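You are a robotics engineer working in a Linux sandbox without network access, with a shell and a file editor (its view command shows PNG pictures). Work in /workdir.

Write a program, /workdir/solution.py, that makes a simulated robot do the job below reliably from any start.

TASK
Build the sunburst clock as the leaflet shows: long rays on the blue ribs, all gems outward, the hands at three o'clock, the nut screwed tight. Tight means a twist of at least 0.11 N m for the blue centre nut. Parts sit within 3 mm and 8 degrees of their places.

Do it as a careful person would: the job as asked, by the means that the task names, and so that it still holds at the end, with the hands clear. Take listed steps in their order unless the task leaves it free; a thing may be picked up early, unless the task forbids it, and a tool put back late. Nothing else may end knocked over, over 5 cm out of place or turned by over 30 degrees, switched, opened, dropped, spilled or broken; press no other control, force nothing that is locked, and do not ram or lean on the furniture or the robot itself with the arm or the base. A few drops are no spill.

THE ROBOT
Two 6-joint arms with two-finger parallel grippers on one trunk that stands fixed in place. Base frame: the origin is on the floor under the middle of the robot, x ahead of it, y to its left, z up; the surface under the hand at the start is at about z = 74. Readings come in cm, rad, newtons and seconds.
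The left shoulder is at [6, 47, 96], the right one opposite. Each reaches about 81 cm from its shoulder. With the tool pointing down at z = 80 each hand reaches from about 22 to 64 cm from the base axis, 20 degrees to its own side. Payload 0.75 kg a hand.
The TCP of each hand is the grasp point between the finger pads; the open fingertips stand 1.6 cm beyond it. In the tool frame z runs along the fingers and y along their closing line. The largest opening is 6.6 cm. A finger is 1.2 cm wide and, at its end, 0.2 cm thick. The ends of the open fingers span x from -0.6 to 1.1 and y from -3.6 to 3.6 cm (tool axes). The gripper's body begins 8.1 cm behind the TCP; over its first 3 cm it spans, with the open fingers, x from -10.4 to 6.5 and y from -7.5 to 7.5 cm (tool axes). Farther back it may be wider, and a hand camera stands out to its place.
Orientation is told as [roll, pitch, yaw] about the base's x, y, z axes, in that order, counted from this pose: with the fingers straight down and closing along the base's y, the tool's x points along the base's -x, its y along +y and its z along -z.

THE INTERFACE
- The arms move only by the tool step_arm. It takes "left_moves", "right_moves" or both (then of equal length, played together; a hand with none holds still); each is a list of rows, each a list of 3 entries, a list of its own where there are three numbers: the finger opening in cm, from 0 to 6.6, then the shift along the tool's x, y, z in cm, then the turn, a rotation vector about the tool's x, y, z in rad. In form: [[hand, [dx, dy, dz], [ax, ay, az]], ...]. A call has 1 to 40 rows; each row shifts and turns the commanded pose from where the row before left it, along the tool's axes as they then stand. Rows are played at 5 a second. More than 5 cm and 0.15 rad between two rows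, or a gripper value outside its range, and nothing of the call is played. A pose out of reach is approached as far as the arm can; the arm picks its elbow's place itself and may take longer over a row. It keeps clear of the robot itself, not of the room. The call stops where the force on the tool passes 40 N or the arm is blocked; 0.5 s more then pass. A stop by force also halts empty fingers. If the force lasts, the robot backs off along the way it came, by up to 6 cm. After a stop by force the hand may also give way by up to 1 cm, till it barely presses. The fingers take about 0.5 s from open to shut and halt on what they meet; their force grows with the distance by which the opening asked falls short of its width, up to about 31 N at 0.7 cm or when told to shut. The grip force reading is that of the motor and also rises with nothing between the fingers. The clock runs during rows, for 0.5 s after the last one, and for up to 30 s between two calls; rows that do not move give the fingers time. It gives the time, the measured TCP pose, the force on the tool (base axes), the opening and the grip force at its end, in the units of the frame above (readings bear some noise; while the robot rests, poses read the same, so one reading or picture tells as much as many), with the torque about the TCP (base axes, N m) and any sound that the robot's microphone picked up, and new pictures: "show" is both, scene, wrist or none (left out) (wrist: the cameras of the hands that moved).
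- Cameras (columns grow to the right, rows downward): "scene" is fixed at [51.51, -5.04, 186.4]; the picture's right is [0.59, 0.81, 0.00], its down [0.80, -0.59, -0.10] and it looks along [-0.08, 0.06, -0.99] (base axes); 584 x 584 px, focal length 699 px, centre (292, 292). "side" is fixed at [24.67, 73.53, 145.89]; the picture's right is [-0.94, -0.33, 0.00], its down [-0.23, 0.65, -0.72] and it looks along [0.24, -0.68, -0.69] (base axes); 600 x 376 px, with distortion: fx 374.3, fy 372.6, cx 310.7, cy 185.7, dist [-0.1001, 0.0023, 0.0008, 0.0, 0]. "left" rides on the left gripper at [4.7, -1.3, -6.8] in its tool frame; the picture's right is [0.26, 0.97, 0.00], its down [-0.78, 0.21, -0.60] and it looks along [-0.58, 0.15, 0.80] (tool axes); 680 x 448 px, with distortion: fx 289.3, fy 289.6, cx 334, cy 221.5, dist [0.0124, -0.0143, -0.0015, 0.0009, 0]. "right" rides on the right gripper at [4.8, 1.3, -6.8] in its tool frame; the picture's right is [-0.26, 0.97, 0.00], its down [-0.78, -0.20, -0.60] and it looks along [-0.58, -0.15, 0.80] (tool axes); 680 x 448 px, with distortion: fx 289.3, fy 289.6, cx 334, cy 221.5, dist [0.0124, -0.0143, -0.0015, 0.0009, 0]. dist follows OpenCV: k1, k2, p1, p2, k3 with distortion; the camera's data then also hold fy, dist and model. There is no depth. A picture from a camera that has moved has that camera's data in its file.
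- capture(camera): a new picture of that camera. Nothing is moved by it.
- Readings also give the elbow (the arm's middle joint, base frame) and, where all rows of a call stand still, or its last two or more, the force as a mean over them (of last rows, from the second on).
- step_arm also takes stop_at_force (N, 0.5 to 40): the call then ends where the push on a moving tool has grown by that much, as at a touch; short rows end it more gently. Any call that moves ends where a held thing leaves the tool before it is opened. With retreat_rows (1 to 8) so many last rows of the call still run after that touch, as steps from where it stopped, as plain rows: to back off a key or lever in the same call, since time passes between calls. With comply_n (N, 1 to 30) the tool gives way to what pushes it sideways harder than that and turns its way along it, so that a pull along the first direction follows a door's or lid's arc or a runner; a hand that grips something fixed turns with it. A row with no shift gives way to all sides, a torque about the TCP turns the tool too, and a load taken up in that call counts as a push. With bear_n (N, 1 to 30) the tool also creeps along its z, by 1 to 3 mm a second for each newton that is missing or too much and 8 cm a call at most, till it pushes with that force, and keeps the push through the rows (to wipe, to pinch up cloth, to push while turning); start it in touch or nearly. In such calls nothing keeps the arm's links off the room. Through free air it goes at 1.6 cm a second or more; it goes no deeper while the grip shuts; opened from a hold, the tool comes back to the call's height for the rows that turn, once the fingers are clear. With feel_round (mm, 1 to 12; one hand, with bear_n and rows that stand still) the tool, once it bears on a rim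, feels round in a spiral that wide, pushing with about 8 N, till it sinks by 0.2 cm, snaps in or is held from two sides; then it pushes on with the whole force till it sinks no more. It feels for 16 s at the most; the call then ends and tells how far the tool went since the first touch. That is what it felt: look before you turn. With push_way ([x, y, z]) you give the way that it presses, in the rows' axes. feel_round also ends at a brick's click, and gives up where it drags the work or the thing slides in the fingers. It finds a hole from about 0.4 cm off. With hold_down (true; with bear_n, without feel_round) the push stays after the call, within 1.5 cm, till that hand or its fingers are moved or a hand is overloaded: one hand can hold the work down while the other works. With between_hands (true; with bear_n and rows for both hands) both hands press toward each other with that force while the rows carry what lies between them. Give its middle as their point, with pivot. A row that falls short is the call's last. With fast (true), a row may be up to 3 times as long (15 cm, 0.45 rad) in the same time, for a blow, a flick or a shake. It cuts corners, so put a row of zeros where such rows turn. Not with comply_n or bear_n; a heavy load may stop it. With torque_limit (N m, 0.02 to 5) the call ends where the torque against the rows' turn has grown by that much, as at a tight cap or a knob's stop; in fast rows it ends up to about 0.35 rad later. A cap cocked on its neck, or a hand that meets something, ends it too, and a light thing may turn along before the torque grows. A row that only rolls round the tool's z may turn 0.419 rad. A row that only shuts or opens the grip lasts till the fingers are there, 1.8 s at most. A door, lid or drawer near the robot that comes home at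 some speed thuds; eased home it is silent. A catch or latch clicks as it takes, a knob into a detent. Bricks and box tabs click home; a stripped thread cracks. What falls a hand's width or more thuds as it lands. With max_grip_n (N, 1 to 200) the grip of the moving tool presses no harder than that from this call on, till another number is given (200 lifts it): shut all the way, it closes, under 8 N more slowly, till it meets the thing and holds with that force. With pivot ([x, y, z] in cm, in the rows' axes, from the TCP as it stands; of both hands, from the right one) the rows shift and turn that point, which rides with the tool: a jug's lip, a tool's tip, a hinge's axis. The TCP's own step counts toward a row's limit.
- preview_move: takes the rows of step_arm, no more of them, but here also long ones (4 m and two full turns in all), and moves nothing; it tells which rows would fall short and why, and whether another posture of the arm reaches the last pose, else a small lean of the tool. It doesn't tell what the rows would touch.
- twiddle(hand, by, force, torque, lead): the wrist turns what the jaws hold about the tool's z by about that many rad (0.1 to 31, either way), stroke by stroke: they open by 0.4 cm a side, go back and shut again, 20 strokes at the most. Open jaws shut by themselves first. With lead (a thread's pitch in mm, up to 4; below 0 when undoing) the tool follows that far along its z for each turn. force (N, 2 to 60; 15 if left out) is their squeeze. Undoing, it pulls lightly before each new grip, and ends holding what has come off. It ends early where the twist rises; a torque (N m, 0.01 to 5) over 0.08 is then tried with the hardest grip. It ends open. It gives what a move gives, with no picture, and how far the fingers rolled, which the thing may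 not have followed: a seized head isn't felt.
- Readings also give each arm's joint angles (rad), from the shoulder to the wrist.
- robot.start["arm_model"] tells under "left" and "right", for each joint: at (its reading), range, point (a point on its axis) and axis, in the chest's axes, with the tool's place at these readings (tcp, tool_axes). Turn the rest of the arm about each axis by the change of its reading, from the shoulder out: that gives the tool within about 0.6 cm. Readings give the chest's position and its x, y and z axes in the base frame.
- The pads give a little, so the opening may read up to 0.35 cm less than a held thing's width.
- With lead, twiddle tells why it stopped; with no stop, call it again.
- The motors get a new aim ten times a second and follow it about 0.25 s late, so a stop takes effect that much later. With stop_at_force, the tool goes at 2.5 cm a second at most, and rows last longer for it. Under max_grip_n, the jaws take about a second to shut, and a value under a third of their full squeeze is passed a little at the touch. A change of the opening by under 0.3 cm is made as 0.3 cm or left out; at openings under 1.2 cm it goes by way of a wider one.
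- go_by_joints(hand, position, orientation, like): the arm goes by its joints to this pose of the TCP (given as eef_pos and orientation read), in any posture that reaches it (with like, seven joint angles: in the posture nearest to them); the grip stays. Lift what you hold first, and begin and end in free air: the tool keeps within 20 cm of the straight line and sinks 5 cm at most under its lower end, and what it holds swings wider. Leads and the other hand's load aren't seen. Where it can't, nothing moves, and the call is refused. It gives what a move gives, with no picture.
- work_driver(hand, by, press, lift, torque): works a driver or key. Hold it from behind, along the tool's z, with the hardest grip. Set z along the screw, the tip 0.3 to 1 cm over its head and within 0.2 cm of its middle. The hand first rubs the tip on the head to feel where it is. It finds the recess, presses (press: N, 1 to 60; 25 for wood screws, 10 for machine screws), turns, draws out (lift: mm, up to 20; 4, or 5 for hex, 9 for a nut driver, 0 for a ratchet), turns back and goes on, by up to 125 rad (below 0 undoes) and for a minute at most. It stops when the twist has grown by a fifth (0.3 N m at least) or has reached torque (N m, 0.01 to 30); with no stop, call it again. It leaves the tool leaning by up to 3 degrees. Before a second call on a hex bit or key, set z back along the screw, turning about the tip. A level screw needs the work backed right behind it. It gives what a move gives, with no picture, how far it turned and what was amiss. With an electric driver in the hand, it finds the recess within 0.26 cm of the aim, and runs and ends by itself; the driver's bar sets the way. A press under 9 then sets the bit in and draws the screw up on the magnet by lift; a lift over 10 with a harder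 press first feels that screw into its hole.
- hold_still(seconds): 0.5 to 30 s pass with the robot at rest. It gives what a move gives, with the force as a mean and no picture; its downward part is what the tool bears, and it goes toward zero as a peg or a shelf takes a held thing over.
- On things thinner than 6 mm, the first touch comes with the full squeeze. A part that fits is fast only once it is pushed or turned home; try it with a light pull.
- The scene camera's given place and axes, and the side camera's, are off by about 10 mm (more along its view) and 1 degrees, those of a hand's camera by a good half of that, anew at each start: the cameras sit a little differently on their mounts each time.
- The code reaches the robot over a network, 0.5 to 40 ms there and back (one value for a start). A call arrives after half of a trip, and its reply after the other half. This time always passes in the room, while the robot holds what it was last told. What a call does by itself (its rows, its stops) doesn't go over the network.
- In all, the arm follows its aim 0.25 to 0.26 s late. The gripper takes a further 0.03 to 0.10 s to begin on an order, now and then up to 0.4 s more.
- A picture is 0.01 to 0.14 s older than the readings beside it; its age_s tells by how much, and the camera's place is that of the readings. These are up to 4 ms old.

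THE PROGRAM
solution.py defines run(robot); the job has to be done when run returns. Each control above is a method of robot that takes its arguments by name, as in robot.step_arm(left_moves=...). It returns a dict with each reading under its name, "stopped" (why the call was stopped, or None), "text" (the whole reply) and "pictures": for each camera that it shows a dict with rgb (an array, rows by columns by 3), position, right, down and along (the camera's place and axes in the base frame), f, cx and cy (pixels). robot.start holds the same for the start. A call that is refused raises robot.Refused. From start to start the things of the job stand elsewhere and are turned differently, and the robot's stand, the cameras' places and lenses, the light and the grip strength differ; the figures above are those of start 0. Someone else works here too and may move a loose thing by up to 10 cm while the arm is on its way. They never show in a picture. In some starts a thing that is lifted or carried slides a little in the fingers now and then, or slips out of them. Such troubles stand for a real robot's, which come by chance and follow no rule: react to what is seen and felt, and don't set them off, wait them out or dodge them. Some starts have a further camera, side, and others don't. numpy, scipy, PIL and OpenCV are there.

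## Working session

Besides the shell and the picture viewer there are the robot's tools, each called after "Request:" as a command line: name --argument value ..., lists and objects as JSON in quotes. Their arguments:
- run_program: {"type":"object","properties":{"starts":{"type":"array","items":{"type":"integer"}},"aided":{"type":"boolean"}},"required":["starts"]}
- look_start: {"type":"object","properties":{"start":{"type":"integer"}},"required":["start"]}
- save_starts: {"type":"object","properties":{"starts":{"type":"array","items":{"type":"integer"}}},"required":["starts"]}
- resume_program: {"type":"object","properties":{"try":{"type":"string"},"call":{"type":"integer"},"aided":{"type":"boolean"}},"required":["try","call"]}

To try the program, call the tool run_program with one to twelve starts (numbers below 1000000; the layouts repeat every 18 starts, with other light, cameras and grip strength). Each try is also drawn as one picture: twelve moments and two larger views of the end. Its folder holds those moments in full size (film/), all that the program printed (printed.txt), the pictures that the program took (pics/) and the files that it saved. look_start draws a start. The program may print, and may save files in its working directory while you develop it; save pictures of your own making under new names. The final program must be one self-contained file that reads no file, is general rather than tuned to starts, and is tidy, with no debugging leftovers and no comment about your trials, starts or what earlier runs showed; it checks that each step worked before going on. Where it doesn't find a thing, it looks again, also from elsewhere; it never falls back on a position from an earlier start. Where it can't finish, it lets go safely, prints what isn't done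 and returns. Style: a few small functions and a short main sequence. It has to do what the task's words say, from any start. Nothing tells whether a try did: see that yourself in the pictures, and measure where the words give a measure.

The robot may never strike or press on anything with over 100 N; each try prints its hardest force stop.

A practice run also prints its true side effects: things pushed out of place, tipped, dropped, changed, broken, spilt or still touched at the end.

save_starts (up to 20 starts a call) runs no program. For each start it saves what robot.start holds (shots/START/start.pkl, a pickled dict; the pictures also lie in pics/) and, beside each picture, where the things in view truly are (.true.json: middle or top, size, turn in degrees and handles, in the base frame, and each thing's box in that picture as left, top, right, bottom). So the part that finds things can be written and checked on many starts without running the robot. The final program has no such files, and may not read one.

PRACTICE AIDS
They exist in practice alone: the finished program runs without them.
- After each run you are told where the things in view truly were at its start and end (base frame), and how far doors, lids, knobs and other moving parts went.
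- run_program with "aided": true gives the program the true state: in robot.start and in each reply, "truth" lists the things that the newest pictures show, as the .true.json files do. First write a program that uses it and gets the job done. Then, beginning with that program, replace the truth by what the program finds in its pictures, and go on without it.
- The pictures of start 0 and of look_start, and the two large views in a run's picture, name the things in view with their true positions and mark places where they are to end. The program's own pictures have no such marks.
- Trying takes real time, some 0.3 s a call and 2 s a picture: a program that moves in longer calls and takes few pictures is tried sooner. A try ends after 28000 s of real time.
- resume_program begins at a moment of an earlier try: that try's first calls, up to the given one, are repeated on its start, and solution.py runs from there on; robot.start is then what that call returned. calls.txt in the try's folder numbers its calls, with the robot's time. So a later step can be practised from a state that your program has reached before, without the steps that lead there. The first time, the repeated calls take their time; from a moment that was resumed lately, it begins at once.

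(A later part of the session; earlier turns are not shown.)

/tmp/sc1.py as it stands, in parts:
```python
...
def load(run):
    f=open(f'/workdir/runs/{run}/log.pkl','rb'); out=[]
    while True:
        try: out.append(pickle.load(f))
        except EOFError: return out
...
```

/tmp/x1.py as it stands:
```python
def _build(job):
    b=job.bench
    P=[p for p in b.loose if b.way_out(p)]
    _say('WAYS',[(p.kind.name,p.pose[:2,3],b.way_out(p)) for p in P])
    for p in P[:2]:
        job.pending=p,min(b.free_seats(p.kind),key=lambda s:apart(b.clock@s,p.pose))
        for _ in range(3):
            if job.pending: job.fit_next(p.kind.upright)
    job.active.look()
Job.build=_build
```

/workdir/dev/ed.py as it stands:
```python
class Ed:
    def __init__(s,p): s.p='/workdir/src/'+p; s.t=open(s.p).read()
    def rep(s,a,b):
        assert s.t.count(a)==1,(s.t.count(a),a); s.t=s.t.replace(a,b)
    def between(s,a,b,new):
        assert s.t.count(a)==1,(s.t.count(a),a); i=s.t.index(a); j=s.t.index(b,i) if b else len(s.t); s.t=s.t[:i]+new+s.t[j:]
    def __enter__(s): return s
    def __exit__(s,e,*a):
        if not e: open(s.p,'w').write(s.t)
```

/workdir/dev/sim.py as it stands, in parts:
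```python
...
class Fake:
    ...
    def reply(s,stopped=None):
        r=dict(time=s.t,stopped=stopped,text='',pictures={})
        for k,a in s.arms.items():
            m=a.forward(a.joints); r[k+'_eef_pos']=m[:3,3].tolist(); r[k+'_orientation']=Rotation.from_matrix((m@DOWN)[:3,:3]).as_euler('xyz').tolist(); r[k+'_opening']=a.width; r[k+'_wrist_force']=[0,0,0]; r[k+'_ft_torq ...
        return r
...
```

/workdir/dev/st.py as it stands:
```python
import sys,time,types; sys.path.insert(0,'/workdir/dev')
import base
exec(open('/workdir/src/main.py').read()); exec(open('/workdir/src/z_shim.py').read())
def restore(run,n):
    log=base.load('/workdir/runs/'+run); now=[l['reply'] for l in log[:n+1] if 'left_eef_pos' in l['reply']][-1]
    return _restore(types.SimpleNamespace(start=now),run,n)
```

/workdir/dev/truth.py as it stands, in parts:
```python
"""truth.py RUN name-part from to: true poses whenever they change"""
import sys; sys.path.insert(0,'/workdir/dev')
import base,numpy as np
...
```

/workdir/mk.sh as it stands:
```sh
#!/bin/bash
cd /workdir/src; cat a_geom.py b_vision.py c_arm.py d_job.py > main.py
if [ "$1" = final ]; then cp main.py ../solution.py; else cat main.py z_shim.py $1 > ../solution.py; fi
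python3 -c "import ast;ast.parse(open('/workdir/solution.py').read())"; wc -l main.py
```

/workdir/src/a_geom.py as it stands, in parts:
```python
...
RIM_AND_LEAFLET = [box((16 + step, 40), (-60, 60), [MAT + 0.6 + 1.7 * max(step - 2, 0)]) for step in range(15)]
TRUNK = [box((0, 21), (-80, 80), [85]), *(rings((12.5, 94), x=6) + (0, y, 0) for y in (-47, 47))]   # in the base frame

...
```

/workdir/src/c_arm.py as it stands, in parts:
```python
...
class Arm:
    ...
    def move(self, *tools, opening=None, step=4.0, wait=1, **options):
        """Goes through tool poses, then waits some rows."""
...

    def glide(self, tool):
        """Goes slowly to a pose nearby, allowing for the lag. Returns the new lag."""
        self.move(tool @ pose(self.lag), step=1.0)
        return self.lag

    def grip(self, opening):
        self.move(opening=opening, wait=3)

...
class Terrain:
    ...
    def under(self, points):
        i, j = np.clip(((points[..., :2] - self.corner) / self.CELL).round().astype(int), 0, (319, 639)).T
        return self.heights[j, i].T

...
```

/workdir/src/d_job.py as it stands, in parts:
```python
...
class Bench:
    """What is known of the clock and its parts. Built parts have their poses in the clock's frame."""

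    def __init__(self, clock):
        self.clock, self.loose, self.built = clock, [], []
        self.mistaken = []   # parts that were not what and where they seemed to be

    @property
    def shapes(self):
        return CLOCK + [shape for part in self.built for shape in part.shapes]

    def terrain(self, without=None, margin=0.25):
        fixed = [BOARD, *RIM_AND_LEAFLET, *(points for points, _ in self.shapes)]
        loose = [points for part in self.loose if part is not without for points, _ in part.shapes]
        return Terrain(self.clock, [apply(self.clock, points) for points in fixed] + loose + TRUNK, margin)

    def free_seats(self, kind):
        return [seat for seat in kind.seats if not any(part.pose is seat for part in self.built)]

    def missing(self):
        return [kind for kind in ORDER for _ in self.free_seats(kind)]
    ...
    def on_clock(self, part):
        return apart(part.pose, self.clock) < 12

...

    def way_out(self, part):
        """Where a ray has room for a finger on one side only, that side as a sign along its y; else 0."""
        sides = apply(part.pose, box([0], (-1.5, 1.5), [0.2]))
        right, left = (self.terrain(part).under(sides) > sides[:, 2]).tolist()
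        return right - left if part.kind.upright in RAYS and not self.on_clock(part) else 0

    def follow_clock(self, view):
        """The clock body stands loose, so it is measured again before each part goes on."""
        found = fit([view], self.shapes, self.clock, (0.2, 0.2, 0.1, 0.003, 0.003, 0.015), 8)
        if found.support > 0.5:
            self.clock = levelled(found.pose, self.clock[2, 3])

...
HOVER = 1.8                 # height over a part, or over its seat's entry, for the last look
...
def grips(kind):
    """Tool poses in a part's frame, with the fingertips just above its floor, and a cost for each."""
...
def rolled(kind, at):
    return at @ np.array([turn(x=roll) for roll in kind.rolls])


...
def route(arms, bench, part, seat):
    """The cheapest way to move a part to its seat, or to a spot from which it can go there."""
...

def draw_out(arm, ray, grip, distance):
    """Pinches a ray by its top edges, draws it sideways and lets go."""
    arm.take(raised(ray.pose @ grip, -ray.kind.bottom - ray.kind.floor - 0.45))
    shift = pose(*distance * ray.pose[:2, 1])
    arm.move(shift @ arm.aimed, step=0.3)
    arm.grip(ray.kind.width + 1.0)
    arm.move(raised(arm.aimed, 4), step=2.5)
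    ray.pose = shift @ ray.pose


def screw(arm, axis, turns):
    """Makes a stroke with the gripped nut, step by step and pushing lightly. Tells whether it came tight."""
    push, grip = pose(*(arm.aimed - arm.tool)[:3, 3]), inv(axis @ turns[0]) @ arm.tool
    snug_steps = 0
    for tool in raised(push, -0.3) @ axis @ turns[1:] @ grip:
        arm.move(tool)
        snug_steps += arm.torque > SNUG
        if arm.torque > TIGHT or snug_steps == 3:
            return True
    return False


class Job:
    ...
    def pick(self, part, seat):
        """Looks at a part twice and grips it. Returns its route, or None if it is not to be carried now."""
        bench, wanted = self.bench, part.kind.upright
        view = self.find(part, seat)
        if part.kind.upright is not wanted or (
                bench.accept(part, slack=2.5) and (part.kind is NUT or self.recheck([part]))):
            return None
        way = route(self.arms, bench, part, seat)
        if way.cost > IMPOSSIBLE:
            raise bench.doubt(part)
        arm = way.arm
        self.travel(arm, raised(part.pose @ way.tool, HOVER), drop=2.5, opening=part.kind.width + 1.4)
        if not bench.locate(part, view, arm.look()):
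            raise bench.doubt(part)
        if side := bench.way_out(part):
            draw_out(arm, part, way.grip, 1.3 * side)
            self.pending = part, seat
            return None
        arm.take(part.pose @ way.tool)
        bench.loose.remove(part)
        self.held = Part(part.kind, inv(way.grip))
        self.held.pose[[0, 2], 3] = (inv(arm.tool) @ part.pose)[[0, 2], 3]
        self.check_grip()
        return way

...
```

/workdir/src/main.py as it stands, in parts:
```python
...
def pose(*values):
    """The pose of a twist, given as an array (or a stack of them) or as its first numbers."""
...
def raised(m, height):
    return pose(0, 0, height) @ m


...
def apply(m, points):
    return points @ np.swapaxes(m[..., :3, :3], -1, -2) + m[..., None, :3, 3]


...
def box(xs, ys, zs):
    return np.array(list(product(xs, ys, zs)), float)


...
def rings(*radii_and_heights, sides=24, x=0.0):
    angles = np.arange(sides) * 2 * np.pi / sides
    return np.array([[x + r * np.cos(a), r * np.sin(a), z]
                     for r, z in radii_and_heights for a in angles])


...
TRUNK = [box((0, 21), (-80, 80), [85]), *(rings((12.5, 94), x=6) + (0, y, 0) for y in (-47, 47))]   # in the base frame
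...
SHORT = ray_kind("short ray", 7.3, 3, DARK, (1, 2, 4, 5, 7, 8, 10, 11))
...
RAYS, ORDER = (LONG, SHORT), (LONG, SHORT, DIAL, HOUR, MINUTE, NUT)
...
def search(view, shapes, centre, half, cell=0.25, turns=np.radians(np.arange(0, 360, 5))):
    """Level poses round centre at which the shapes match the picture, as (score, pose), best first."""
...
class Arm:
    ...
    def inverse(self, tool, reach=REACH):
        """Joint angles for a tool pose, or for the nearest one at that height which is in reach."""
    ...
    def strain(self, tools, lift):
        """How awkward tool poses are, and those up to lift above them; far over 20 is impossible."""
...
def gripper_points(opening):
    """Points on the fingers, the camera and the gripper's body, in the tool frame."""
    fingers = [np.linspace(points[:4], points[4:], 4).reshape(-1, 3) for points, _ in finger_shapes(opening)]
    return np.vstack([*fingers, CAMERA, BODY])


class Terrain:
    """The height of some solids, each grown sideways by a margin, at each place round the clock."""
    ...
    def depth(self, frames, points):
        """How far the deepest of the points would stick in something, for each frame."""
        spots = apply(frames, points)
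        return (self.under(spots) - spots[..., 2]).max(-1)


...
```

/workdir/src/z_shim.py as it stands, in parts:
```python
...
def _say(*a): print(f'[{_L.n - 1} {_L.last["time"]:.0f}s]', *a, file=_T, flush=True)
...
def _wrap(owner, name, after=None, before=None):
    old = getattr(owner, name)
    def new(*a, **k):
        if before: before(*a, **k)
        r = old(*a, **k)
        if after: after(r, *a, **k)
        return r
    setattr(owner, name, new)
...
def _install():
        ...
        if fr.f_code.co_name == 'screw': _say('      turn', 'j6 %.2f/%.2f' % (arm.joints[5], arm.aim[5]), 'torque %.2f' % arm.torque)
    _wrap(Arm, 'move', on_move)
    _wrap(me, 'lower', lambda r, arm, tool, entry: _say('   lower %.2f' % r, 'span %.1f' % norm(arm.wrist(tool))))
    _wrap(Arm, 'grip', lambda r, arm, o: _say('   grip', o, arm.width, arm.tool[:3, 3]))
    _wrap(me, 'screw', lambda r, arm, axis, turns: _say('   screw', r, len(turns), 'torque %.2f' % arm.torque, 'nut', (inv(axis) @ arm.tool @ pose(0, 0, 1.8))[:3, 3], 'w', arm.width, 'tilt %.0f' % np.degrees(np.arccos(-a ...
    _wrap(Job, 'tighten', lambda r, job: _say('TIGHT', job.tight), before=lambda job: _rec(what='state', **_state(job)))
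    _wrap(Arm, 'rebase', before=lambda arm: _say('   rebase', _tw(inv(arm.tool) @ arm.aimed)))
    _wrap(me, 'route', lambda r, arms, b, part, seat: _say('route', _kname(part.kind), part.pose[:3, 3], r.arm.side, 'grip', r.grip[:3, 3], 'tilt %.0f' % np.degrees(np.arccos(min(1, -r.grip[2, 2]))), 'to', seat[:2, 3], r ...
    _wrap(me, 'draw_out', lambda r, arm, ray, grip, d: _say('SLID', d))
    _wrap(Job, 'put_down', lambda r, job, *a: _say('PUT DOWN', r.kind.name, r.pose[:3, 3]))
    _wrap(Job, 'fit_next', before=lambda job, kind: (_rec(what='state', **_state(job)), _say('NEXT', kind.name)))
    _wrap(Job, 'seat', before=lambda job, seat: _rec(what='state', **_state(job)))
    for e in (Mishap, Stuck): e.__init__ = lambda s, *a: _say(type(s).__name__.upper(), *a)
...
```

```bash
cd /workdir; python3 - <<'EOF'
import sys; sys.path.insert(0,'/workdir/dev')
from ed import Ed
with Ed('c_arm.py') as e:
    e.rep('''    def glide(self, tool):''','''    @property
    def push(self):
        """The force with which the tool bears down."""
        return self.reply[self.side + "_wrist_force"][2]

    def glide(self, tool):''')
with Ed('d_job.py') as e:
    e.between("def draw_out(arm","def screw(",'''def feel_down(arm, tool):
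    """Goes down in small steps toward a tool pose. Tells whether the fingers have room to get there."""
    for height in (1.7, 1.3):
        arm.glide(raised(tool, height))
    for _ in range(16):
        arm.move(raised(arm.aimed, -0.1))
        if (arm.tool - tool)[2, 3] < 0.3:
            return True
        if arm.push > 12:
            break
    return False


def draw_out(arm, ray, side):
    """Pinches as much of a ray as the fingers can get at, draws it to one side and lets go."""
    shift = pose(*1.7 * side * ray.pose[:2, 1])
    arm.grip(0)
    arm.move(shift @ arm.aimed, step=0.3)
    arm.grip(ray.kind.width + 1.0)
    arm.move(raised(arm.aimed, 4), step=2.5)
    ray.pose = shift @ ray.pose


''')
    e.rep('''        if side := bench.way_out(part):
            draw_out(arm, part, way.grip, 1.3 * side)
''','''        if (side := bench.way_out(part)) and not feel_down(arm, part.pose @ way.grip):
            draw_out(arm, part, side)
''')
    e.between("    def way_out(self","    def follow_clock",'''    def way_out(self, part):
        """Where something lies close beside a ray, its freer side as a sign along its y; else 0."""
        sides = apply(part.pose, box([0], np.linspace(-2.2, 2.2, 12), [0.2]))
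        blocked = self.terrain(part).under(sides) > sides[:, 2]
        return np.sign(blocked[:6].sum() - blocked[6:].sum()) * (part.kind.upright in RAYS and not self.on_clock(part))

''')
with Ed('z_shim.py') as e:
    e.rep("lambda r, arm, ray, grip, d: _say('SLID', d))","lambda r, arm, ray, d: _say('SLID', d))\n    _wrap(me, 'feel_down', lambda r, arm, tool: _say('FEEL', r, (arm.tool - tool)[:3, 3], arm.push))")
EOF
./mk.sh /tmp/x1.py
```

```text
1201 main.py
```

Request:
run_program --starts '[49,67]' --aided true

```text
start 49: the program ran to its end; ended at 125 s after 55 calls; force stops 0; side effects: none; picture: runs/027_start49/film.png
truly, at the start (base frame, cm): long ray middle [55.8, 35.1, 75.8], turned -51.0 degrees; short ray middle [26.8, -40.4, 74.8], turned 180.0 degrees; short ray middle [34.7, -35.6, 75.8], turned 123.0 degrees; long ray middle [53.8, 23.5, 75.8], turned -91.0 degrees; short ray middle [28.4, -28.8, 75.8], turned -177.0 degrees; short ray middle [34.6, -26.5, 75.8], turned -92.0 degrees; long ray middle [53.8, 18.5, 75.8], turned -90.0 degrees; short ray middle [33.9, 31.4, 75.8], turned -25.0 degrees; short ray middle [34.5, 23.5, 75.8], turned -91.0 degrees; long ray middle [57.9, 10.4, 75.8], turned 13.0 degrees; short ray middle [34.5, 18.5, 75.8], turned -92.0 degrees; short ray middle [40.1, 8.9, 75.8], turned -28.0 degrees; clock dial middle [50.7, -29.7, 75.7], turned 104.0 degrees; hour hand middle [48.6, -48.3, 75.4], turned -61.0 degrees; minute hand middle [44.2, -43.5, 75.4], turned -90.0 degrees; blue centre nut middle [42.4, 20.8, 76.1], turned 44.0 degrees
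truly, at the end (base frame, cm): long ray middle [55.8, 35.1, 75.8], turned -51.0 degrees; short ray middle [25.5, -40.1, 74.8], turned -179.0 degrees; short ray middle [34.7, -35.6, 75.8], turned 123.0 degrees; long ray middle [53.8, 23.5, 75.8], turned -91.0 degrees; short ray middle [28.4, -28.8, 75.8], turned -177.0 degrees; short ray middle [34.6, -26.5, 75.8], turned -92.0 degrees; long ray middle [53.8, 18.5, 75.8], turned -90.0 degrees; short ray middle [33.9, 31.4, 75.8], turned -25.0 degrees; short ray middle [34.5, 23.5, 75.8], turned -91.0 degrees; long ray middle [57.9, 10.4, 75.8], turned 13.0 degrees; short ray middle [34.5, 18.5, 75.8], turned -92.0 degrees; short ray middle [40.1, 8.9, 75.8], turned -28.0 degrees; clock dial middle [50.7, -29.7, 75.7], turned 104.0 degrees; hour hand middle [48.6, -48.3, 75.4], turned -61.0 degrees; minute hand middle [44.2, -43.5, 75.4], turned -90.0 degrees; blue centre nut middle [42.4, 20.8, 76.1], turned 44.0 degrees
Stopped because the short ray cannot be taken from where it seemed to be. Not done: fit the long ray, fit the long ray, fit the long ray, fit the long ray, fit the short ray, fit the short ray, fit the short ray, fit the short ray, fit the short ray, fit the short ray, fit the short ray, fit the short ray, fit the dial, fit the hour hand, fit the minute hand, fit the nut, tighten the nut
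cpu 16 sim 124.6 calls 56

start 67: the program ran to its end; ended at 122 s after 51 calls; force stops 0; side effects: none; picture: runs/027_start67/film.png
truly, at the start (base frame, cm): long ray middle [55.8, 35.1, 75.8], turned -51.0 degrees; short ray middle [26.7, -40.4, 74.8], turned 180.0 degrees; short ray middle [34.7, -35.6, 75.8], turned 123.0 degrees; long ray middle [53.8, 23.5, 75.8], turned -91.0 degrees; short ray middle [28.4, -28.8, 75.8], turned -177.0 degrees; short ray middle [34.5, -26.5, 75.8], turned -92.0 degrees; long ray middle [53.8, 18.5, 75.8], turned -90.0 degrees; short ray middle [33.9, 31.4, 75.8], turned -25.0 degrees; short ray middle [34.5, 23.5, 75.8], turned -91.0 degrees; long ray middle [58.0, 10.3, 75.8], turned 13.0 degrees; short ray middle [34.5, 18.5, 75.8], turned -92.0 degrees; short ray middle [40.1, 8.9, 75.8], turned -28.0 degrees; clock dial middle [50.7, -29.7, 75.7], turned 104.0 degrees; hour hand middle [48.6, -48.3, 75.4], turned -61.0 degrees; minute hand middle [44.2, -43.5, 75.4], turned -90.0 degrees; blue centre nut middle [42.4, 20.8, 76.1], turned 44.0 degrees
truly, at the end (base frame, cm): long ray middle [55.8, 35.1, 75.8], turned -51.0 degrees; short ray middle [25.2, -40.2, 74.8], turned -180.0 degrees; short ray middle [34.7, -35.6, 75.8], turned 122.0 degrees; long ray middle [53.8, 23.5, 75.8], turned -91.0 degrees; short ray middle [28.4, -28.8, 75.8], turned -177.0 degrees; short ray middle [34.5, -26.5, 75.8], turned -92.0 degrees; long ray middle [53.8, 18.5, 75.8], turned -90.0 degrees; short ray middle [33.9, 31.4, 75.8], turned -25.0 degrees; short ray middle [34.5, 23.5, 75.8], turned -91.0 degrees; long ray middle [58.0, 10.3, 75.8], turned 13.0 degrees; short ray middle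 [34.5, 18.5, 75.8], turned -92.0 degrees; short ray middle [40.1, 8.9, 75.8], turned -28.0 degrees; clock dial middle [50.7, -29.7, 75.7], turned 104.0 degrees; hour hand middle [48.6, -48.3, 75.4], turned -61.0 degrees; minute hand middle [44.1, -43.5, 75.4], turned -90.0 degrees; blue centre nut middle [42.4, 20.8, 76.1], turned 44.0 degrees
Stopped because the short ray cannot be taken from where it seemed to be. Not done: fit the long ray, fit the long ray, fit the long ray, fit the long ray, fit the short ray, fit the short ray, fit the short ray, fit the short ray, fit the short ray, fit the short ray, fit the short ray, fit the short ray, fit the dial, fit the hour hand, fit the minute hand, fit the nut, tighten the nut
cpu 16 sim 121.5 calls 52
```

```bash
cd /workdir; for r in runs/027*; do echo $r; awk '{n=substr($1,2)+0} n>=32' $r/trace.txt | grep -v "fit \|adjust\|parts\|stage\|route" | cut -c1-175 | head -34; done
```

```text
runs/027_start49
[32 67s] WAYS [('short ray', array([ 26.45, -40.37]), np.int64(-1))]
[32 67s] NEXT short ray
[35 85s]    located short ray [ 26.43 -40.54  74.74  -0.02   0.06 -90.28] tilt 0
[37 95s]    located short ray [ 26.39 -40.53  74.68  -0.5   -0.38 -90.26] tilt 1
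[38 97s]       glide right [ 26.4  -38.69  77.58] err mm [-1.32 -0.56 -0.05] deg [-0.07  0.05 -0.1 ] lag [ 0.    2.17 -0.67] F [-2.1, -1.1, 2.4]
[39 98s]       glide right [ 26.4  -38.69  77.18] err mm [-3.22 -1.03 -0.72] deg [-0.35  0.62 -0.09] lag [-3.23  1.14 -1.39] F [-2.9, -1.3, 4.3]
[46 104s] FEEL False [-0.18 -0.02  0.78] 19.5
[47 106s]    grip 0 1.17 [ 26.43 -38.67  76.66]
[49 110s]    grip 2.3 2.28 [ 25.14 -38.42  76.87]
[50 111s] SLID -1
[50 111s] NEXT short ray
[52 114s]    located short ray [ 25.12 -40.24  74.79  -0.19  -0.25 -89.66] tilt 0
[52 114s] MISHAP the short ray cannot be taken from where it seemed to be
[53 118s]    grip 6.6 6.6 [ 22.66 -40.37  84.65]
runs/027_start67
[32 68s] WAYS [('short ray', array([ 26.35, -39.91]), np.int64(-1))]
[32 68s] NEXT short ray
[35 86s]    located short ray [ 26.26 -40.56  74.53  -0.11   0.06 -90.55] tilt 0
[37 96s]    located short ray [ 26.26 -40.54  74.55  -0.29  -0.21 -90.5 ] tilt 0
[38 97s]       glide right [ 26.28 -38.7   77.46] err mm [3.45 1.37 3.8 ] deg [ 0.32 -0.63 -0.57] lag [2.05 5.73 3.61] F [5.1, 1.3, -4.7]
[39 99s]       glide right [ 26.28 -38.7   77.06] err mm [-1.8  -0.61 -2.43] deg [-0.19  0.09  0.33] lag [0.23 5.16 1.12] F [1.5, -0.7, 3.9]
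[42 101s] FEEL False [-0.32 -0.09  0.81] 14.7
[43 103s]    grip 0 1.19 [ 26.09 -38.79  76.52]
[45 106s]    grip 2.3 2.27 [ 24.73 -38.46  76.71]
[46 107s] SLID -1
[46 107s] NEXT short ray
[48 111s]    located short ray [ 24.8  -40.39  74.56   0.01  -0.19 -89.62] tilt 0
[48 111s] MISHAP the short ray cannot be taken from where it seemed to be
[49 115s]    grip 6.6 6.59 [ 22.44 -39.02  84.49]
```

```bash
cd /workdir; ls -t /tmp/*.py | head -30 | tr '\n' ' '; grep -l "preview_move" /tmp/*.py dev/*.py runs/*/calls.txt 2>/dev/null | head; grep -h "out of reach" runs/0*/trace.txt | grep step_arm | sed 's/.*row [0-9]*: //' | cut -c1-110 | sed 's/[0-9.]* cm.*//' | sort | uniq -c; cd dev; python3 - <<'EOF'
from st import *
from st import _tw
job=restore('027_start67',46); b=job.bench; arm=job.arms[1]
p=min(b.loose,key=lambda p:norm(p.pose[:2,3]-(24.8,-40.4))); p.pose[:3,3]=24.8,-40.39,74.56
poses,own=grips(SHORT); tools=(rolled(SHORT,p.pose)@poses[:,None]).reshape(-1,4,4)
s=arm.strain(tools,HOVER); d=b.terrain(p).depth(tools,gripper_points(2.6))
for i in np.argsort(s+15*np.maximum(d,0))[:4]: print(tools[i][:3,3],s[i],d[i])
print(s.min(), np.sort(s)[:10], arm.inverse(tools[s.argmin()]))
EOF
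```

```text
/tmp/x1.py /tmp/e1.py /tmp/pv.py /tmp/hh1.py /tmp/hh0.py /tmp/d7.py /tmp/d2.py /tmp/d6.py /tmp/d5.py /tmp/d4.py /tmp/d3.py /tmp/reach.py /tmp/e2.py /tmp/mx.py /tmp/sl2.py /tmp/sl1.py /tmp/sc4.py /tmp/d1.py /tmp/x_nut6.py /tmp/x_nut5.py /tmp/h1.py /tmp/c1.py /tmp/a1.py /tmp/g3.py /tmp/g2.py /tmp/g1.py /tmp/sc3.py /tmp/sc2.py /tmp/x_probe.py /tmp/solution_019.py /tmp/x_probe.py
runs/006_start3/calls.txt
runs/020_start0/calls.txt
      1 joint 4 at its end (1 is at the shoulder); short by 
      8 joint 5 at its end (1 is at the shoulder); short by 
      1 the arm is stretched; short by 
     26 the arm would meet the robot's body; short by 
[ 24.94 -38.3   75.76] 0.5602182697849778 5.278848849960028
[ 24.93 -39.17  75.74] 1.2227102728104944 5.694007812745852
[ 24.94 -38.17  75.73] 1.2227102728104944 5.699634263253174
[ 24.94 -40.63  75.98] 2.165128416262878 5.8193471483076
0.1020032024007822 [0.1  0.1  0.1  0.1  0.1  0.1  0.12 0.12 0.12 0.12] [0.27 0.41 2.41 0.06 0.42 1.8 ]
```

```bash
cd /workdir; cat /tmp/pv.py /tmp/x_probe.py; head -c 3500 runs/020_start0/printed.txt; ls runs/020_start0; grep -h -B1 "would meet" runs/0*/trace.txt | grep -v "^--" | cut -c1-140 | head -8; grep -c "would meet" runs/0*/trace.txt | grep -v ":0"
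```

```text
import sys,glob,os; sys.path.insert(0,'/workdir/dev')
from fv import *
out=[]
for run in sorted(glob.glob('/workdir/runs/019_*')+glob.glob('/workdir/runs/023_*')):
    r=Run(run); two=[f for f in r.fits if f['by']=='measure' and len(f['views'])==2]
    for n in sorted({f['n'] for f in two}):
        a,b=[g for g in two if g['n']==n][:2]; f=b if b['score']>1.08*a['score']+3 else a
        s=[]
        for v in r.views(f):
            o=Outline(v,f['shapes'],f['pose'],4.15); s.append(o.on_edge()[o.certain].sum()/max(o.certain.sum(),20))
        out.append((s[1],s[0],f['support'],os.path.basename(run),n,f['name']))
print(len(out))
for o in sorted(out)[:22]: print('%.2f %.2f %.2f'%o[:3],*o[3:])
def _run(robot):
    job = Job(robot); rng = np.random.default_rng(1); out = []
    for arm in job.arms: arm.move(raised(arm.aimed, 5), arm.home)
    arm = job.arms[1]
    arm.move(pose(42, -35, 95) @ DOWN)
    for i in range(420):
        tilt = rng.uniform(0, 0.95); lean = rng.uniform(-np.pi, np.pi) if tilt < 0.5 else rng.uniform(-1.7, 1.7); roll = rng.uniform(-np.pi, np.pi)
        R = turn(z=lean) @ turn(y=-tilt) @ turn(z=roll - lean) @ DOWN
        y, z = rng.uniform(-60, 5), rng.uniform(75.5, 88)
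        far, near = pose(48, y, z) @ R, pose(18, y, z) @ R
        q = arm.inverse(far)
        if abs(q[5]) > 2.8 or q[4] > 2.1: continue
        path = arm.line(arm.aim + arm.lead, q, 30)
        rows = [s for s in arm.steps(path[np.unique(np.linspace(0, len(path) - 1, 6).round().astype(int))])]
        k = len(rows); far = arm.forward(q); d = far[:3, :3].T @ np.array([-1.0, 0, 0])
        rows += [np.r_[d, 0, 0, 0]] * 30
        try:
            r = robot.preview_move(right_moves=[[6.6, list(map(float, s[:3])), list(map(float, s[3:]))] for s in rows])
        except robot.Refused as e:
            print('refused', e); continue
        out.append((far, k, r['text']))
        if i < 4: print(k, r['text'][:600])
    _pk.dump(out, open('probe.pkl', 'wb'))
5 right hand would fall short: row 32, 33, 34, 35 (row 32: the arm would meet the robot's body; short by 1.2 cm and 0.0 rad; no clear posture reaches the last pose from here)
5 right hand would fall short: row 33, 34, 35 (row 33: the arm would meet the robot's body; short by 1.0 cm and 0.0 rad; no clear posture reaches the last pose from here)
cpu 7 sim 12.2 calls 375
calls.txt
film
film.png
fits.pkl
log.pkl
pics
printed.txt
probe.pkl
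solution.py
trace.txt
[60 140s] route hour hand [ 25.83 -44.45  74.1 ] right grip [-0.6   0.6   1.71] tilt 26 to [0. 0.] None
[61 146s] !! step_arm None ["right hand out of reach, approached as far as the arm can: row 28 (row 28: the arm would meet the robot's body;
[65 156s] route hour hand [ 25.83 -44.45  74.1 ] right grip [-0.6   0.6   1.71] tilt 26 to [0. 0.] None
[66 162s] !! step_arm None ["right hand out of reach, approached as far as the arm can: row 29 (row 29: the arm would meet the robot's body;
[209 495s] route short ray [ 34.68 -30.94  75.5 ] right grip [-2.46  0.    1.05] tilt 33 to [3.93 6.8 ] None
[210 499s] !! step_arm None ["right hand out of reach, approached as far as the arm can: row 5 (row 5: the arm would meet the robot's body; 
[294 693s] route short ray [ 34.68 -30.96  75.47] right grip [-1.46  0.    1.05] tilt 33 to [3.93 6.8 ] None
[295 696s] !! step_arm None ["right hand out of reach, approached as far as the arm can: row 4 (row 4: the arm would meet the robot's body; 
runs/018_start15/trace.txt:2
runs/019_start21/trace.txt:12
runs/019_start25/trace.txt:12
runs/020_start0/trace.txt:287
```

```bash
cd /workdir/dev; cat > /tmp/tk.py <<'EOF'
import sys,re; sys.path.insert(0,'/workdir/dev')
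from st import *
import pickle
D=pickle.load(open('/workdir/runs/020_start0/probe.pkl','rb')); job=restore('027_start67',46); arm=job.arms[1]; arm.offsets=np.zeros(6)
S=[]
for far,k,t in D:
    m=re.search(r'\(row (\d+): ([^;]*); short by ([\d.]+)',t)
    if m and int(m[1])<=k: continue
    lim=far[0,3]-(int(m[1])-k)+float(m[3]) if m else 17
    S.append((far,lim,m[2] if m else 'ok'))
xs=np.arange(48,16.9,-.25)
def ev(T,show=False):
    ter=Terrain(pose(43,0,60),T); out=[]
    for far,lim,why in S:
        tools=np.tile(far,(len(xs),1,1)); tools[:,0,3]=xs
        c=arm.strain(tools,0)-20*(1+far[2,2]); 
        bad=(15*np.maximum(ter.depth(tools,gripper_points(2.6)),0)+c>10)&(xs<40)
        pred=xs[bad].max() if bad.any() else 17
        out.append((pred-lim,far[1,3],far[2,3],np.degrees(np.arccos(-far[2,2])),lim,'body' in why))
    out=np.array(out); return out
def ring(r,z): return [rings((r,z),x=6)+(0,y,0) for y in (-47,47)]
if __name__=='__main__':
  o=ev(TRUNK); sel=(o[:,1]<-33)&(o[:,3]<25)&(o[:,2]<82); print(o[sel][np.argsort(o[sel][:,1])])
  for name,T in dict(now=TRUNK,none=[],box=TRUNK[:1],**{f'r{r} x{x} z{z}':[box((0,x),(-80,80),[z])]+ring(r,94) for r in (9,10,11) for x,z in ((21,85),(21,84),(19,85),(21,83))}).items():
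    o=ev(T); m=o[:,5]>0; sel=(o[:,1]<-33)&(o[:,2]<80)
    print(name,'missed',(o[m,0]<-.3).sum(),'of',m.sum(),'worst %.1f'%o[m,0].min(),'slack',np.quantile(o[m,0],(.25,.5,.75)).round(1),'near shoulder',np.quantile(o[m&sel,0],(0,.25,.5,.75)).round(1))
EOF
python3 /tmp/tk.py
```

```text
[[  5.55 -59.87  77.53  19.66  30.2    1.  ]
 [  2.   -59.69  80.19   0.8   23.5    1.  ]
 [  1.7  -59.64  81.89   7.1   22.8    1.  ]
 [  4.35 -58.85  77.53  19.16  23.9    1.  ]
 [  3.15 -58.8   76.75  19.84  22.6    1.  ]
 [ 10.6  -55.55  76.5    3.18  22.4    1.  ]
 [  5.35 -52.91  81.72  24.22  23.4    1.  ]
 [  5.35 -52.41  76.91   4.47  23.4    1.  ]
 [  5.1  -51.85  81.39  13.32  22.9    1.  ]
 [  4.7  -51.7   78.28  24.32  25.8    1.  ]
 [  5.15 -51.51  79.58  17.93  26.1    1.  ]
 [  6.35 -51.47  80.9   15.47  21.4    1.  ]
 [  4.85 -51.42  80.76   1.36  23.4    1.  ]
 [  1.75 -51.37  81.83   4.2   24.5    1.  ]
 [  4.4  -50.27  78.12   4.05  24.1    1.  ]
 [ 10.7  -48.82  81.69  19.48  26.8    1.  ]
 [  3.65 -48.67  81.34   4.73  24.1    1.  ]
 [  4.75 -46.78  78.78  24.68  21.     1.  ]
 [  6.9  -45.93  80.68  20.99  20.6    1.  ]
 [  4.4  -44.17  81.68   9.68  24.6    1.  ]
 [ 14.6  -43.75  80.49  20.99  24.9    1.  ]
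 [  3.15 -43.59  79.07   2.27  22.6    1.  ]
 [  8.05 -43.52  78.34  11.33  27.2    1.  ]
 [  6.75 -42.63  79.04  14.79  26.5    1.  ]
 [  4.9  -42.24  79.08  16.32  21.1    1.  ]
 [  5.4  -42.06  78.48   9.66  24.6    1.  ]
 [  4.05 -41.55  79.43  20.01  22.2    1.  ]
 [  3.55 -40.33  79.53   3.41  23.7    1.  ]
 [  7.25 -40.26  77.68  15.12  20.     1.  ]
 [  3.1  -39.16  81.28  18.37  24.9    1.  ]
 [  2.05 -38.37  79.75  10.08  23.2    1.  ]
 [  2.3  -38.31  79.48   1.96  23.2    1.  ]
 [  3.7  -37.82  75.99  15.45  22.8    1.  ]
 [  2.5  -37.6   78.54   8.79  24.5    1.  ]
 [  4.8  -37.16  80.3   18.34  24.2    1.  ]
 [  2.2  -36.73  80.    23.09  21.3    1.  ]
 [  3.65 -36.66  76.59  17.02  25.1    1.  ]
 [  2.4  -36.28  81.96  15.52  21.6    1.  ]
 [  5.5  -35.62  79.46   3.41  23.5    1.  ]
 [  7.75 -33.93  79.89  11.8   22.     1.  ]]
now missed 0 of 287 worst -0.2 slack [3.5 5.7 8.2] near shoulder [0.4 3.7 5.3 7.2]
none missed 173 of 287 worst -17.1 slack [-6.  -3.   5.6] near shoulder [-17.1  -9.4  -6.7  -5. ]
box missed 20 of 287 worst -10.2 slack [2.4 5.1 8.1] near shoulder [0.4 3.4 5.2 7.2]
r9 x21 z85 missed 8 of 287 worst -2.6 slack [2.7 5.1 8.1] near shoulder [0.4 3.4 5.2 7.2]
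r9 x21 z84 missed 9 of 287 worst -2.6 slack [2.1 4.6 7.5] near shoulder [0.4 2.4 4.5 6.4]
r9 x19 z85 missed 18 of 287 worst -2.6 slack [1.2 3.8 6.9] near shoulder [-1.6  1.4  3.2  5.3]
r9 x21 z83 missed 16 of 287 worst -4.3 slack [1.7 4.1 7.2] near shoulder [0.2 1.6 3.6 5.6]
r10 x21 z85 missed 4 of 287 worst -1.5 slack [2.7 5.2 8.1] near shoulder [0.4 3.4 5.2 7.2]
r10 x21 z84 missed 5 of 287 worst -2.0 slack [2.3 4.7 7.5] near shoulder [0.4 2.5 4.6 6.4]
r10 x19 z85 missed 13 of 287 worst -1.6 slack [1.6 4.2 6.9] near shoulder [-1.6  1.6  3.2  5.3]
r10 x21 z83 missed 11 of 287 worst -4.3 slack [2.  4.3 7.2] near shoulder [0.2 1.7 3.6 5.6]
r11 x21 z85 missed 1 of 287 worst -1.5 slack [3.1 5.4 8.1] near shoulder [0.4 3.6 5.2 7.2]
r11 x21 z84 missed 2 of 287 worst -2.0 slack [2.6 5.2 7.7] near shoulder [0.4 2.9 4.6 6.4]
r11 x19 z85 missed 8 of 287 worst -1.6 slack [1.8 4.4 7.1] near shoulder [-1.6  1.7  3.4  5.3]
r11 x21 z83 missed 6 of 287 worst -4.3 slack [2.2 4.6 7.3] near shoulder [0.2 2.  3.8 6. ]
```

```bash
cd /workdir; python3 - <<'EOF'
import sys; sys.path.insert(0,'/workdir/dev')
from ed import Ed
with Ed('a_geom.py') as e:
    e.rep("(-80, 80), [85]), *(rings((12.5, 94), x=6)","(-80, 80), [84]), *(rings((10, 94), x=6)")
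EOF
./mk.sh; cd dev; python3 - <<'EOF'
from st import *
job=restore('027_start67',46); b=job.bench; arm=job.arms[1]
p=min(b.loose,key=lambda p:norm(p.pose[:2,3]-(24.8,-40.4)))
for x,y in ((24.8,-40.4),(24.2,-40.4),(24.2,-45),(23.5,-47),(23.2,-30),(23.2,-10),(23.2,0)):
  p.pose[:3,3]=x,y,74.56; w=route(job.arms,b,p,SHORT.seats[4]); print(x,y,w.cost,w.grip[:3,3],w.spot is None)
EOF
```

```text
1201 main.py
24.8 -40.4 58.11838329586396 [-1.17  0.    1.22] True
24.2 -40.4 79.38289094914006 [-1.17  0.    1.22] True
24.2 -45 79.38289094914006 [-1.17  0.    1.22] True
23.5 -47 115.16950139001936 [-1.17  0.    1.22] True
23.2 -30 131.24754376200877 [-1.17  0.    1.22] True
23.2 -10 132.1711449396631 [0.3 0.  1.3] True
23.2 0 141.95660165395395 [-1.9   0.    1.41] False
```

Request:
run_program --starts '[67,57,69,40,41,44]' --aided true

```text
start 67: the program ran to its end; ended at 1293 s after 649 calls; force stops 0; side effects: none; picture: runs/028_start67/film.png
truly, at the start (base frame, cm): long ray middle [55.8, 35.1, 75.8], turned -51.0 degrees; short ray middle [26.7, -40.4, 74.8], turned 180.0 degrees; short ray middle [34.7, -35.6, 75.8], turned 123.0 degrees; long ray middle [53.8, 23.5, 75.8], turned -91.0 degrees; short ray middle [28.4, -28.8, 75.8], turned -177.0 degrees; short ray middle [34.5, -26.5, 75.8], turned -92.0 degrees; long ray middle [53.8, 18.5, 75.8], turned -90.0 degrees; short ray middle [33.9, 31.4, 75.8], turned -25.0 degrees; short ray middle [34.5, 23.5, 75.8], turned -91.0 degrees; long ray middle [58.0, 10.3, 75.8], turned 13.0 degrees; short ray middle [34.5, 18.5, 75.8], turned -92.0 degrees; short ray middle [40.1, 8.9, 75.8], turned -28.0 degrees; clock dial middle [50.7, -29.7, 75.7], turned 104.0 degrees; hour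 hand middle [48.6, -48.3, 75.4], turned -61.0 degrees; minute hand middle [44.2, -43.5, 75.4], turned -90.0 degrees; blue centre nut middle [42.4, 20.8, 76.1], turned 44.0 degrees
truly, at the end (base frame, cm): long ray middle [43.7, -15.6, 77.9], turned -179.0 degrees; short ray middle [36.8, -10.5, 77.9], turned 121.0 degrees; short ray middle [50.4, -10.3, 77.9], turned -119.0 degrees; long ray middle [52.7, -6.4, 77.9], turned -89.0 degrees; short ray middle [39.7, -13.3, 77.9], turned 151.0 degrees; short ray middle [47.6, -13.2, 77.9], turned -149.0 degrees; long ray middle [43.5, 2.6, 77.9], turned 0.0 degrees; short ray middle [36.7, -2.7, 77.9], turned 61.0 degrees; short ray middle [47.4, 0.4, 77.9], turned -29.0 degrees; long ray middle [34.5, -6.6, 77.9], turned 91.0 degrees; short ray middle [39.6, 0.3, 77.9], turned 31.0 degrees; short ray middle [50.3, -2.5, 77.9], turned -60.0 degrees; clock dial middle [43.6, -6.5, 79.0], turned -89.0 degrees; hour hand middle [43.5, -7.7, 80.2], turned 177.0 degrees; minute hand middle [45.7, -6.7, 81.1], turned -96.0 degrees; blue centre nut middle [43.6, -6.5, 82.6], turned -171.0 degrees
cpu 96 sim 1292.9 calls 650

start 57: the program ran to its end; ended at 1721 s after 858 calls; force stops 0; side effects: none; picture: runs/028_start57/film.png
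truly, at the start (base frame, cm): long ray middle [54.9, 43.2, 75.5], turned 134.0 degrees; short ray middle [34.9, -36.1, 75.8], turned -102.0 degrees; short ray middle [34.1, -31.0, 75.8], turned -98.0 degrees; long ray middle [58.6, 32.8, 75.8], turned 102.0 degrees; short ray middle [34.4, -24.3, 75.8], turned 20.0 degrees; short ray middle [43.4, -20.9, 75.8], turned -155.0 degrees; long ray middle [58.8, 23.5, 75.8], turned -90.0 degrees; short ray middle [42.2, 36.0, 75.8], turned 32.0 degrees; short ray middle [36.0, 27.5, 75.8], turned -95.0 degrees; long ray middle [60.0, 17.2, 75.8], turned -125.0 degrees; short ray middle [47.5, 21.9, 75.8], turned 85.0 degrees; short ray middle [32.1, 16.1, 75.7], turned -41.0 degrees; clock dial middle [53.9, -20.5, 75.7], turned 1.0 degrees; hour hand middle [61.3, -36.3, 75.4], turned 168.0 degrees; minute hand middle [49.2, -38.5, 75.4], turned -90.0 degrees; blue centre nut middle [49.0, 30.5, 76.1], turned 67.0 degrees
truly, at the end (base frame, cm): long ray middle [48.6, 7.8, 77.9], turned 1.0 degrees; short ray middle [42.1, -5.3, 77.9], turned 121.0 degrees; short ray middle [52.6, 5.6, 77.9], turned -29.0 degrees; long ray middle [39.7, -1.5, 77.9], turned 91.0 degrees; short ray middle [45.0, -8.2, 77.9], turned 151.0 degrees; short ray middle [52.9, -8.0, 77.9], turned -149.0 degrees; long ray middle [57.9, -1.1, 77.9], turned -88.0 degrees; short ray middle [55.7, -5.1, 77.9], turned -119.0 degrees; short ray middle [55.5, 2.8, 77.9], turned -59.0 degrees; long ray middle [49.0, -10.4, 77.9], turned -179.0 degrees; short ray middle [44.7, 5.4, 77.9], turned 31.0 degrees; short ray middle [41.9, 2.5, 77.9], turned 61.0 degrees; clock dial middle [48.8, -1.3, 79.0], turned -88.0 degrees; hour hand middle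 [48.7, -2.5, 80.2], turned 177.0 degrees; minute hand middle [50.9, -1.4, 81.1], turned -94.0 degrees; blue centre nut middle [48.8, -1.3, 82.6], turned -21.0 degrees
cpu 138 sim 1720.7 calls 859

start 69: the program ran to its end; ended at 1304 s after 674 calls; force stops 1, the hardest at 40 N; side effects: none; picture: runs/028_start69/film.png
truly, at the start (base frame, cm): long ray middle [50.9, 26.8, 75.8], turned -177.0 degrees; short ray middle [29.4, -53.3, 75.8], turned 68.0 degrees; short ray middle [37.4, -46.9, 75.8], turned 7.0 degrees; long ray middle [56.3, 17.2, 75.8], turned 157.0 degrees; short ray middle [27.0, -42.7, 75.6], turned 154.0 degrees; short ray middle [38.1, -32.7, 75.8], turned -106.0 degrees; long ray middle [53.8, 8.5, 75.8], turned -90.0 degrees; short ray middle [32.6, 26.0, 75.8], turned 119.0 degrees; short ray middle [30.0, 13.9, 75.8], turned 51.0 degrees; long ray middle [44.5, 2.1, 75.8], turned -25.0 degrees; short ray middle [34.5, 8.5, 75.8], turned -92.0 degrees; short ray middle [37.4, 0.2, 75.8], turned 127.0 degrees; clock dial middle [50.9, -36.9, 75.7], turned 173.0 degrees; hour hand middle [53.7, -60.1, 75.4], turned -123.0 degrees; minute hand middle [44.2, -53.5, 75.4], turned -90.0 degrees; blue centre nut middle [41.3, 19.1, 76.1], turned 25.0 degrees
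truly, at the end (base frame, cm): long ray middle [52.7, -16.3, 77.9], turned -89.0 degrees; short ray middle [36.7, -12.6, 77.9], turned 62.0 degrees; short ray middle [47.7, -23.2, 77.9], turned -149.0 degrees; long ray middle [43.8, -25.5, 77.9], turned -179.0 degrees; short ray middle [47.4, -9.5, 77.9], turned -29.0 degrees; short ray middle [50.3, -12.3, 77.9], turned -58.0 degrees; long ray middle [34.5, -16.6, 77.9], turned 91.0 degrees; short ray middle [39.6, -9.7, 77.9], turned 31.0 degrees; short ray middle [39.8, -23.3, 77.9], turned 151.0 degrees; long ray middle [43.4, -7.3, 77.9], turned 2.0 degrees; short ray middle [50.5, -20.2, 77.9], turned -119.0 degrees; short ray middle [36.9, -20.5, 77.9], turned 121.0 degrees; clock dial middle [43.6, -16.4, 79.0], turned -89.0 degrees; hour hand middle [43.5, -17.7, 80.2], turned 176.0 degrees; minute hand middle [45.7, -16.6, 81.1], turned -95.0 degrees; blue centre nut middle [43.6, -16.4, 82.6], turned -145.0 degrees
cpu 109 sim 1304.5 calls 675

start 40: the program ran to its end; ended at 1652 s after 706 calls; force stops 0; side effects: none; picture: runs/028_start40/film.png
truly, at the start (base frame, cm): long ray middle [61.9, 29.1, 75.8], turned 91.0 degrees; short ray middle [43.4, -48.5, 75.8], turned -80.0 degrees; short ray middle [49.1, -42.9, 75.8], turned 103.0 degrees; long ray middle [63.8, 18.5, 75.8], turned -91.0 degrees; short ray middle [36.9, -37.7, 75.6], turned -69.0 degrees; short ray middle [39.5, -29.8, 75.8], turned 100.0 degrees; long ray middle [63.8, 13.5, 75.8], turned -90.0 degrees; short ray middle [37.1, 27.6, 75.7], turned 62.0 degrees; short ray middle [44.5, 18.5, 75.8], turned -91.0 degrees; long ray middle [58.4, 3.5, 75.8], turned -83.0 degrees; short ray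 middle [37.9, 10.9, 75.8], turned -15.0 degrees; short ray middle [39.6, 1.9, 75.8], turned 93.0 degrees; clock dial middle [61.0, -37.0, 75.7], turned -84.0 degrees; hour hand middle [63.3, -50.5, 75.4], turned 86.0 degrees; minute hand middle [54.2, -48.5, 75.4], turned -90.0 degrees; blue centre nut middle [53.9, 18.6, 76.1], turned 91.0 degrees
truly, at the end (base frame, cm): long ray middle [44.4, -11.6, 77.9], turned 90.0 degrees; short ray middle [57.4, -18.3, 77.9], turned -150.0 degrees; short ray middle [46.7, -15.5, 77.9], turned 120.0 degrees; long ray middle [53.5, -20.6, 77.9], turned -180.0 degrees; short ray middle [49.6, -18.3, 77.9], turned 151.0 degrees; short ray middle [60.3, -15.4, 77.9], turned -119.0 degrees; long ray middle [53.4, -2.5, 77.9], turned 0.0 degrees; short ray middle [49.5, -4.8, 77.9], turned 30.0 degrees; short ray middle [60.2, -7.6, 77.9], turned -59.0 degrees; long ray middle [62.6, -11.5, 77.9], turned -91.0 degrees; short ray middle [57.4, -4.7, 77.9], turned -30.0 degrees; short ray middle [46.7, -7.6, 77.9], turned 60.0 degrees; clock dial middle [53.4, -11.6, 79.0], turned -90.0 degrees; hour hand middle [53.5, -12.8, 80.2], turned -178.0 degrees; minute hand middle [55.6, -11.5, 81.1], turned -88.0 degrees; blue centre nut middle [57.9, -26.5, 76.2], turned -135.0 degrees
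Stopped because a step fails again and again. Not done: fit the nut, tighten the nut
cpu 156 sim 1651.9 calls 707

start 41: the program ran to its end; ended at 511 s after 185 calls; force stops 0; side effects: none; picture: runs/028_start41/film.png
truly, at the start (base frame, cm): long ray middle [56.9, 42.9, 75.6], turned -152.0 degrees; short ray middle [40.7, -39.3, 75.8], turned -122.0 degrees; short ray middle [40.4, -32.7, 75.8], turned 102.0 degrees; long ray middle [58.8, 28.5, 75.8], turned -91.0 degrees; short ray middle [39.5, -26.5, 75.8], turned -89.0 degrees; short ray middle [39.1, -19.1, 75.8], turned -178.0 degrees; long ray middle [58.8, 23.5, 75.8], turned -90.0 degrees; short ray middle [39.6, 37.8, 75.8], turned -48.0 degrees; short ray middle [39.5, 28.5, 75.8], turned -91.0 degrees; long ray middle [58.8, 18.5, 75.8], turned -89.0 degrees; short ray middle [32.7, 22.4, 75.8], turned 133.0 degrees; short ray middle [41.5, 12.3, 75.8], turned -104.0 degrees; clock dial middle [53.9, -24.9, 75.7], turned 152.0 degrees; hour hand middle [61.6, -42.9, 75.4], turned -72.0 degrees; minute hand middle [49.2, -38.5, 75.4], turned -90.0 degrees; blue centre nut middle [48.4, 23.2, 76.1], turned -135.0 degrees
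truly, at the end (base frame, cm): long ray middle [48.6, 7.5, 77.9], turned 0.0 degrees; short ray middle [40.7, -39.3, 75.8], turned -122.0 degrees; short ray middle [40.4, -32.7, 75.8], turned 102.0 degrees; long ray middle [39.5, -1.6, 77.9], turned 90.0 degrees; short ray middle [39.5, -26.5, 75.8], turned -89.0 degrees; short ray middle [39.1, -19.1, 75.8], turned -178.0 degrees; long ray middle [58.8, 23.5, 75.8], turned -90.0 degrees; short ray middle [39.6, 37.8, 75.8], turned -48.0 degrees; short ray middle [39.5, 28.5, 75.8], turned -91.0 degrees; long ray middle [48.5, -10.7, 77.9], turned 180.0 degrees; short ray middle [32.7, 22.4, 75.8], turned 133.0 degrees; short ray middle [41.5, 12.3, 75.8], turned -104.0 degrees; clock dial middle [53.9, -24.9, 75.7], turned 152.0 degrees; hour hand middle [61.6, -42.9, 75.4], turned -72.0 degrees; minute hand middle [49.2, -38.5, 75.4], turned -90.0 degrees; blue centre nut middle [48.4, 23.2, 76.1], turned -135.0 degrees
Stopped because a step fails again and again. Not done: fit the long ray, fit the short ray, fit the short ray, fit the short ray, fit the short ray, fit the short ray, fit the short ray, fit the short ray, fit the short ray, fit the dial, fit the hour hand, fit the minute hand, fit the nut, tighten the nut
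cpu 106 sim 510.7 calls 186

start 44: the program ran to its end; ended at 838 s after 397 calls; force stops 0; side effects: none; picture: runs/028_start44/film.png
truly, at the start (base frame, cm): long ray middle [49.6, 39.0, 75.8], turned -69.0 degrees; short ray middle [31.1, -32.5, 75.8], turned -43.0 degrees; short ray middle [34.6, -26.4, 75.8], turned -88.0 degrees; long ray middle [53.8, 33.5, 75.8], turned -91.0 degrees; short ray middle [37.1, -20.8, 75.8], turned -68.0 degrees; short ray middle [36.2, -14.8, 75.8], turned -122.0 degrees; long ray middle [53.8, 28.5, 75.8], turned -90.0 degrees; short ray middle [38.4, 43.6, 75.8], turned -87.0 degrees; short ray middle [34.0, 33.9, 75.8], turned 78.0 degrees; long ray middle [54.0, 21.7, 75.8], turned -53.0 degrees; short ray middle [34.5, 28.5, 75.8], turned -92.0 degrees; short ray middle [39.4, 18.6, 75.8], turned 91.0 degrees; clock dial middle [51.0, -22.0, 75.7], turned -84.0 degrees; hour hand middle [54.7, -41.2, 75.0], turned 141.0 degrees; minute hand middle [44.2, -33.5, 75.4], turned -90.0 degrees; blue centre nut middle [45.6, 32.3, 76.1], turned 8.0 degrees
truly, at the end (base frame, cm): long ray middle [43.5, -5.5, 77.9], turned 179.0 degrees; short ray middle [36.7, -0.3, 77.9], turned 120.0 degrees; short ray middle [39.6, -3.2, 77.9], turned 150.0 degrees; long ray middle [52.6, 3.5, 77.9], turned -90.0 degrees; short ray middle [50.3, -0.4, 77.9], turned -120.0 degrees; short ray middle [47.5, -3.2, 77.9], turned -150.0 degrees; long ray middle [34.5, 3.6, 77.9], turned 89.0 degrees; short ray middle [47.5, 10.3, 77.9], turned -30.0 degrees; short ray middle [50.4, 7.5, 77.9], turned -60.0 degrees; long ray middle [43.6, 12.6, 77.9], turned 0.0 degrees; short ray middle [39.7,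 10.3, 77.9], turned 29.0 degrees; short ray middle [36.8, 7.5, 77.9], turned 59.0 degrees; clock dial middle [43.6, 3.6, 79.0], turned -91.0 degrees; hour hand middle [55.6, -41.3, 74.4], turned -103.0 degrees; minute hand middle [44.2, -33.5, 75.4], turned -90.0 degrees; blue centre nut middle [45.6, 32.3, 76.1], turned 8.0 degrees
Stopped because a step fails again and again. Not done: fit the hour hand, fit the minute hand, fit the nut, tighten the nut
cpu 77 sim 838.0 calls 398
```

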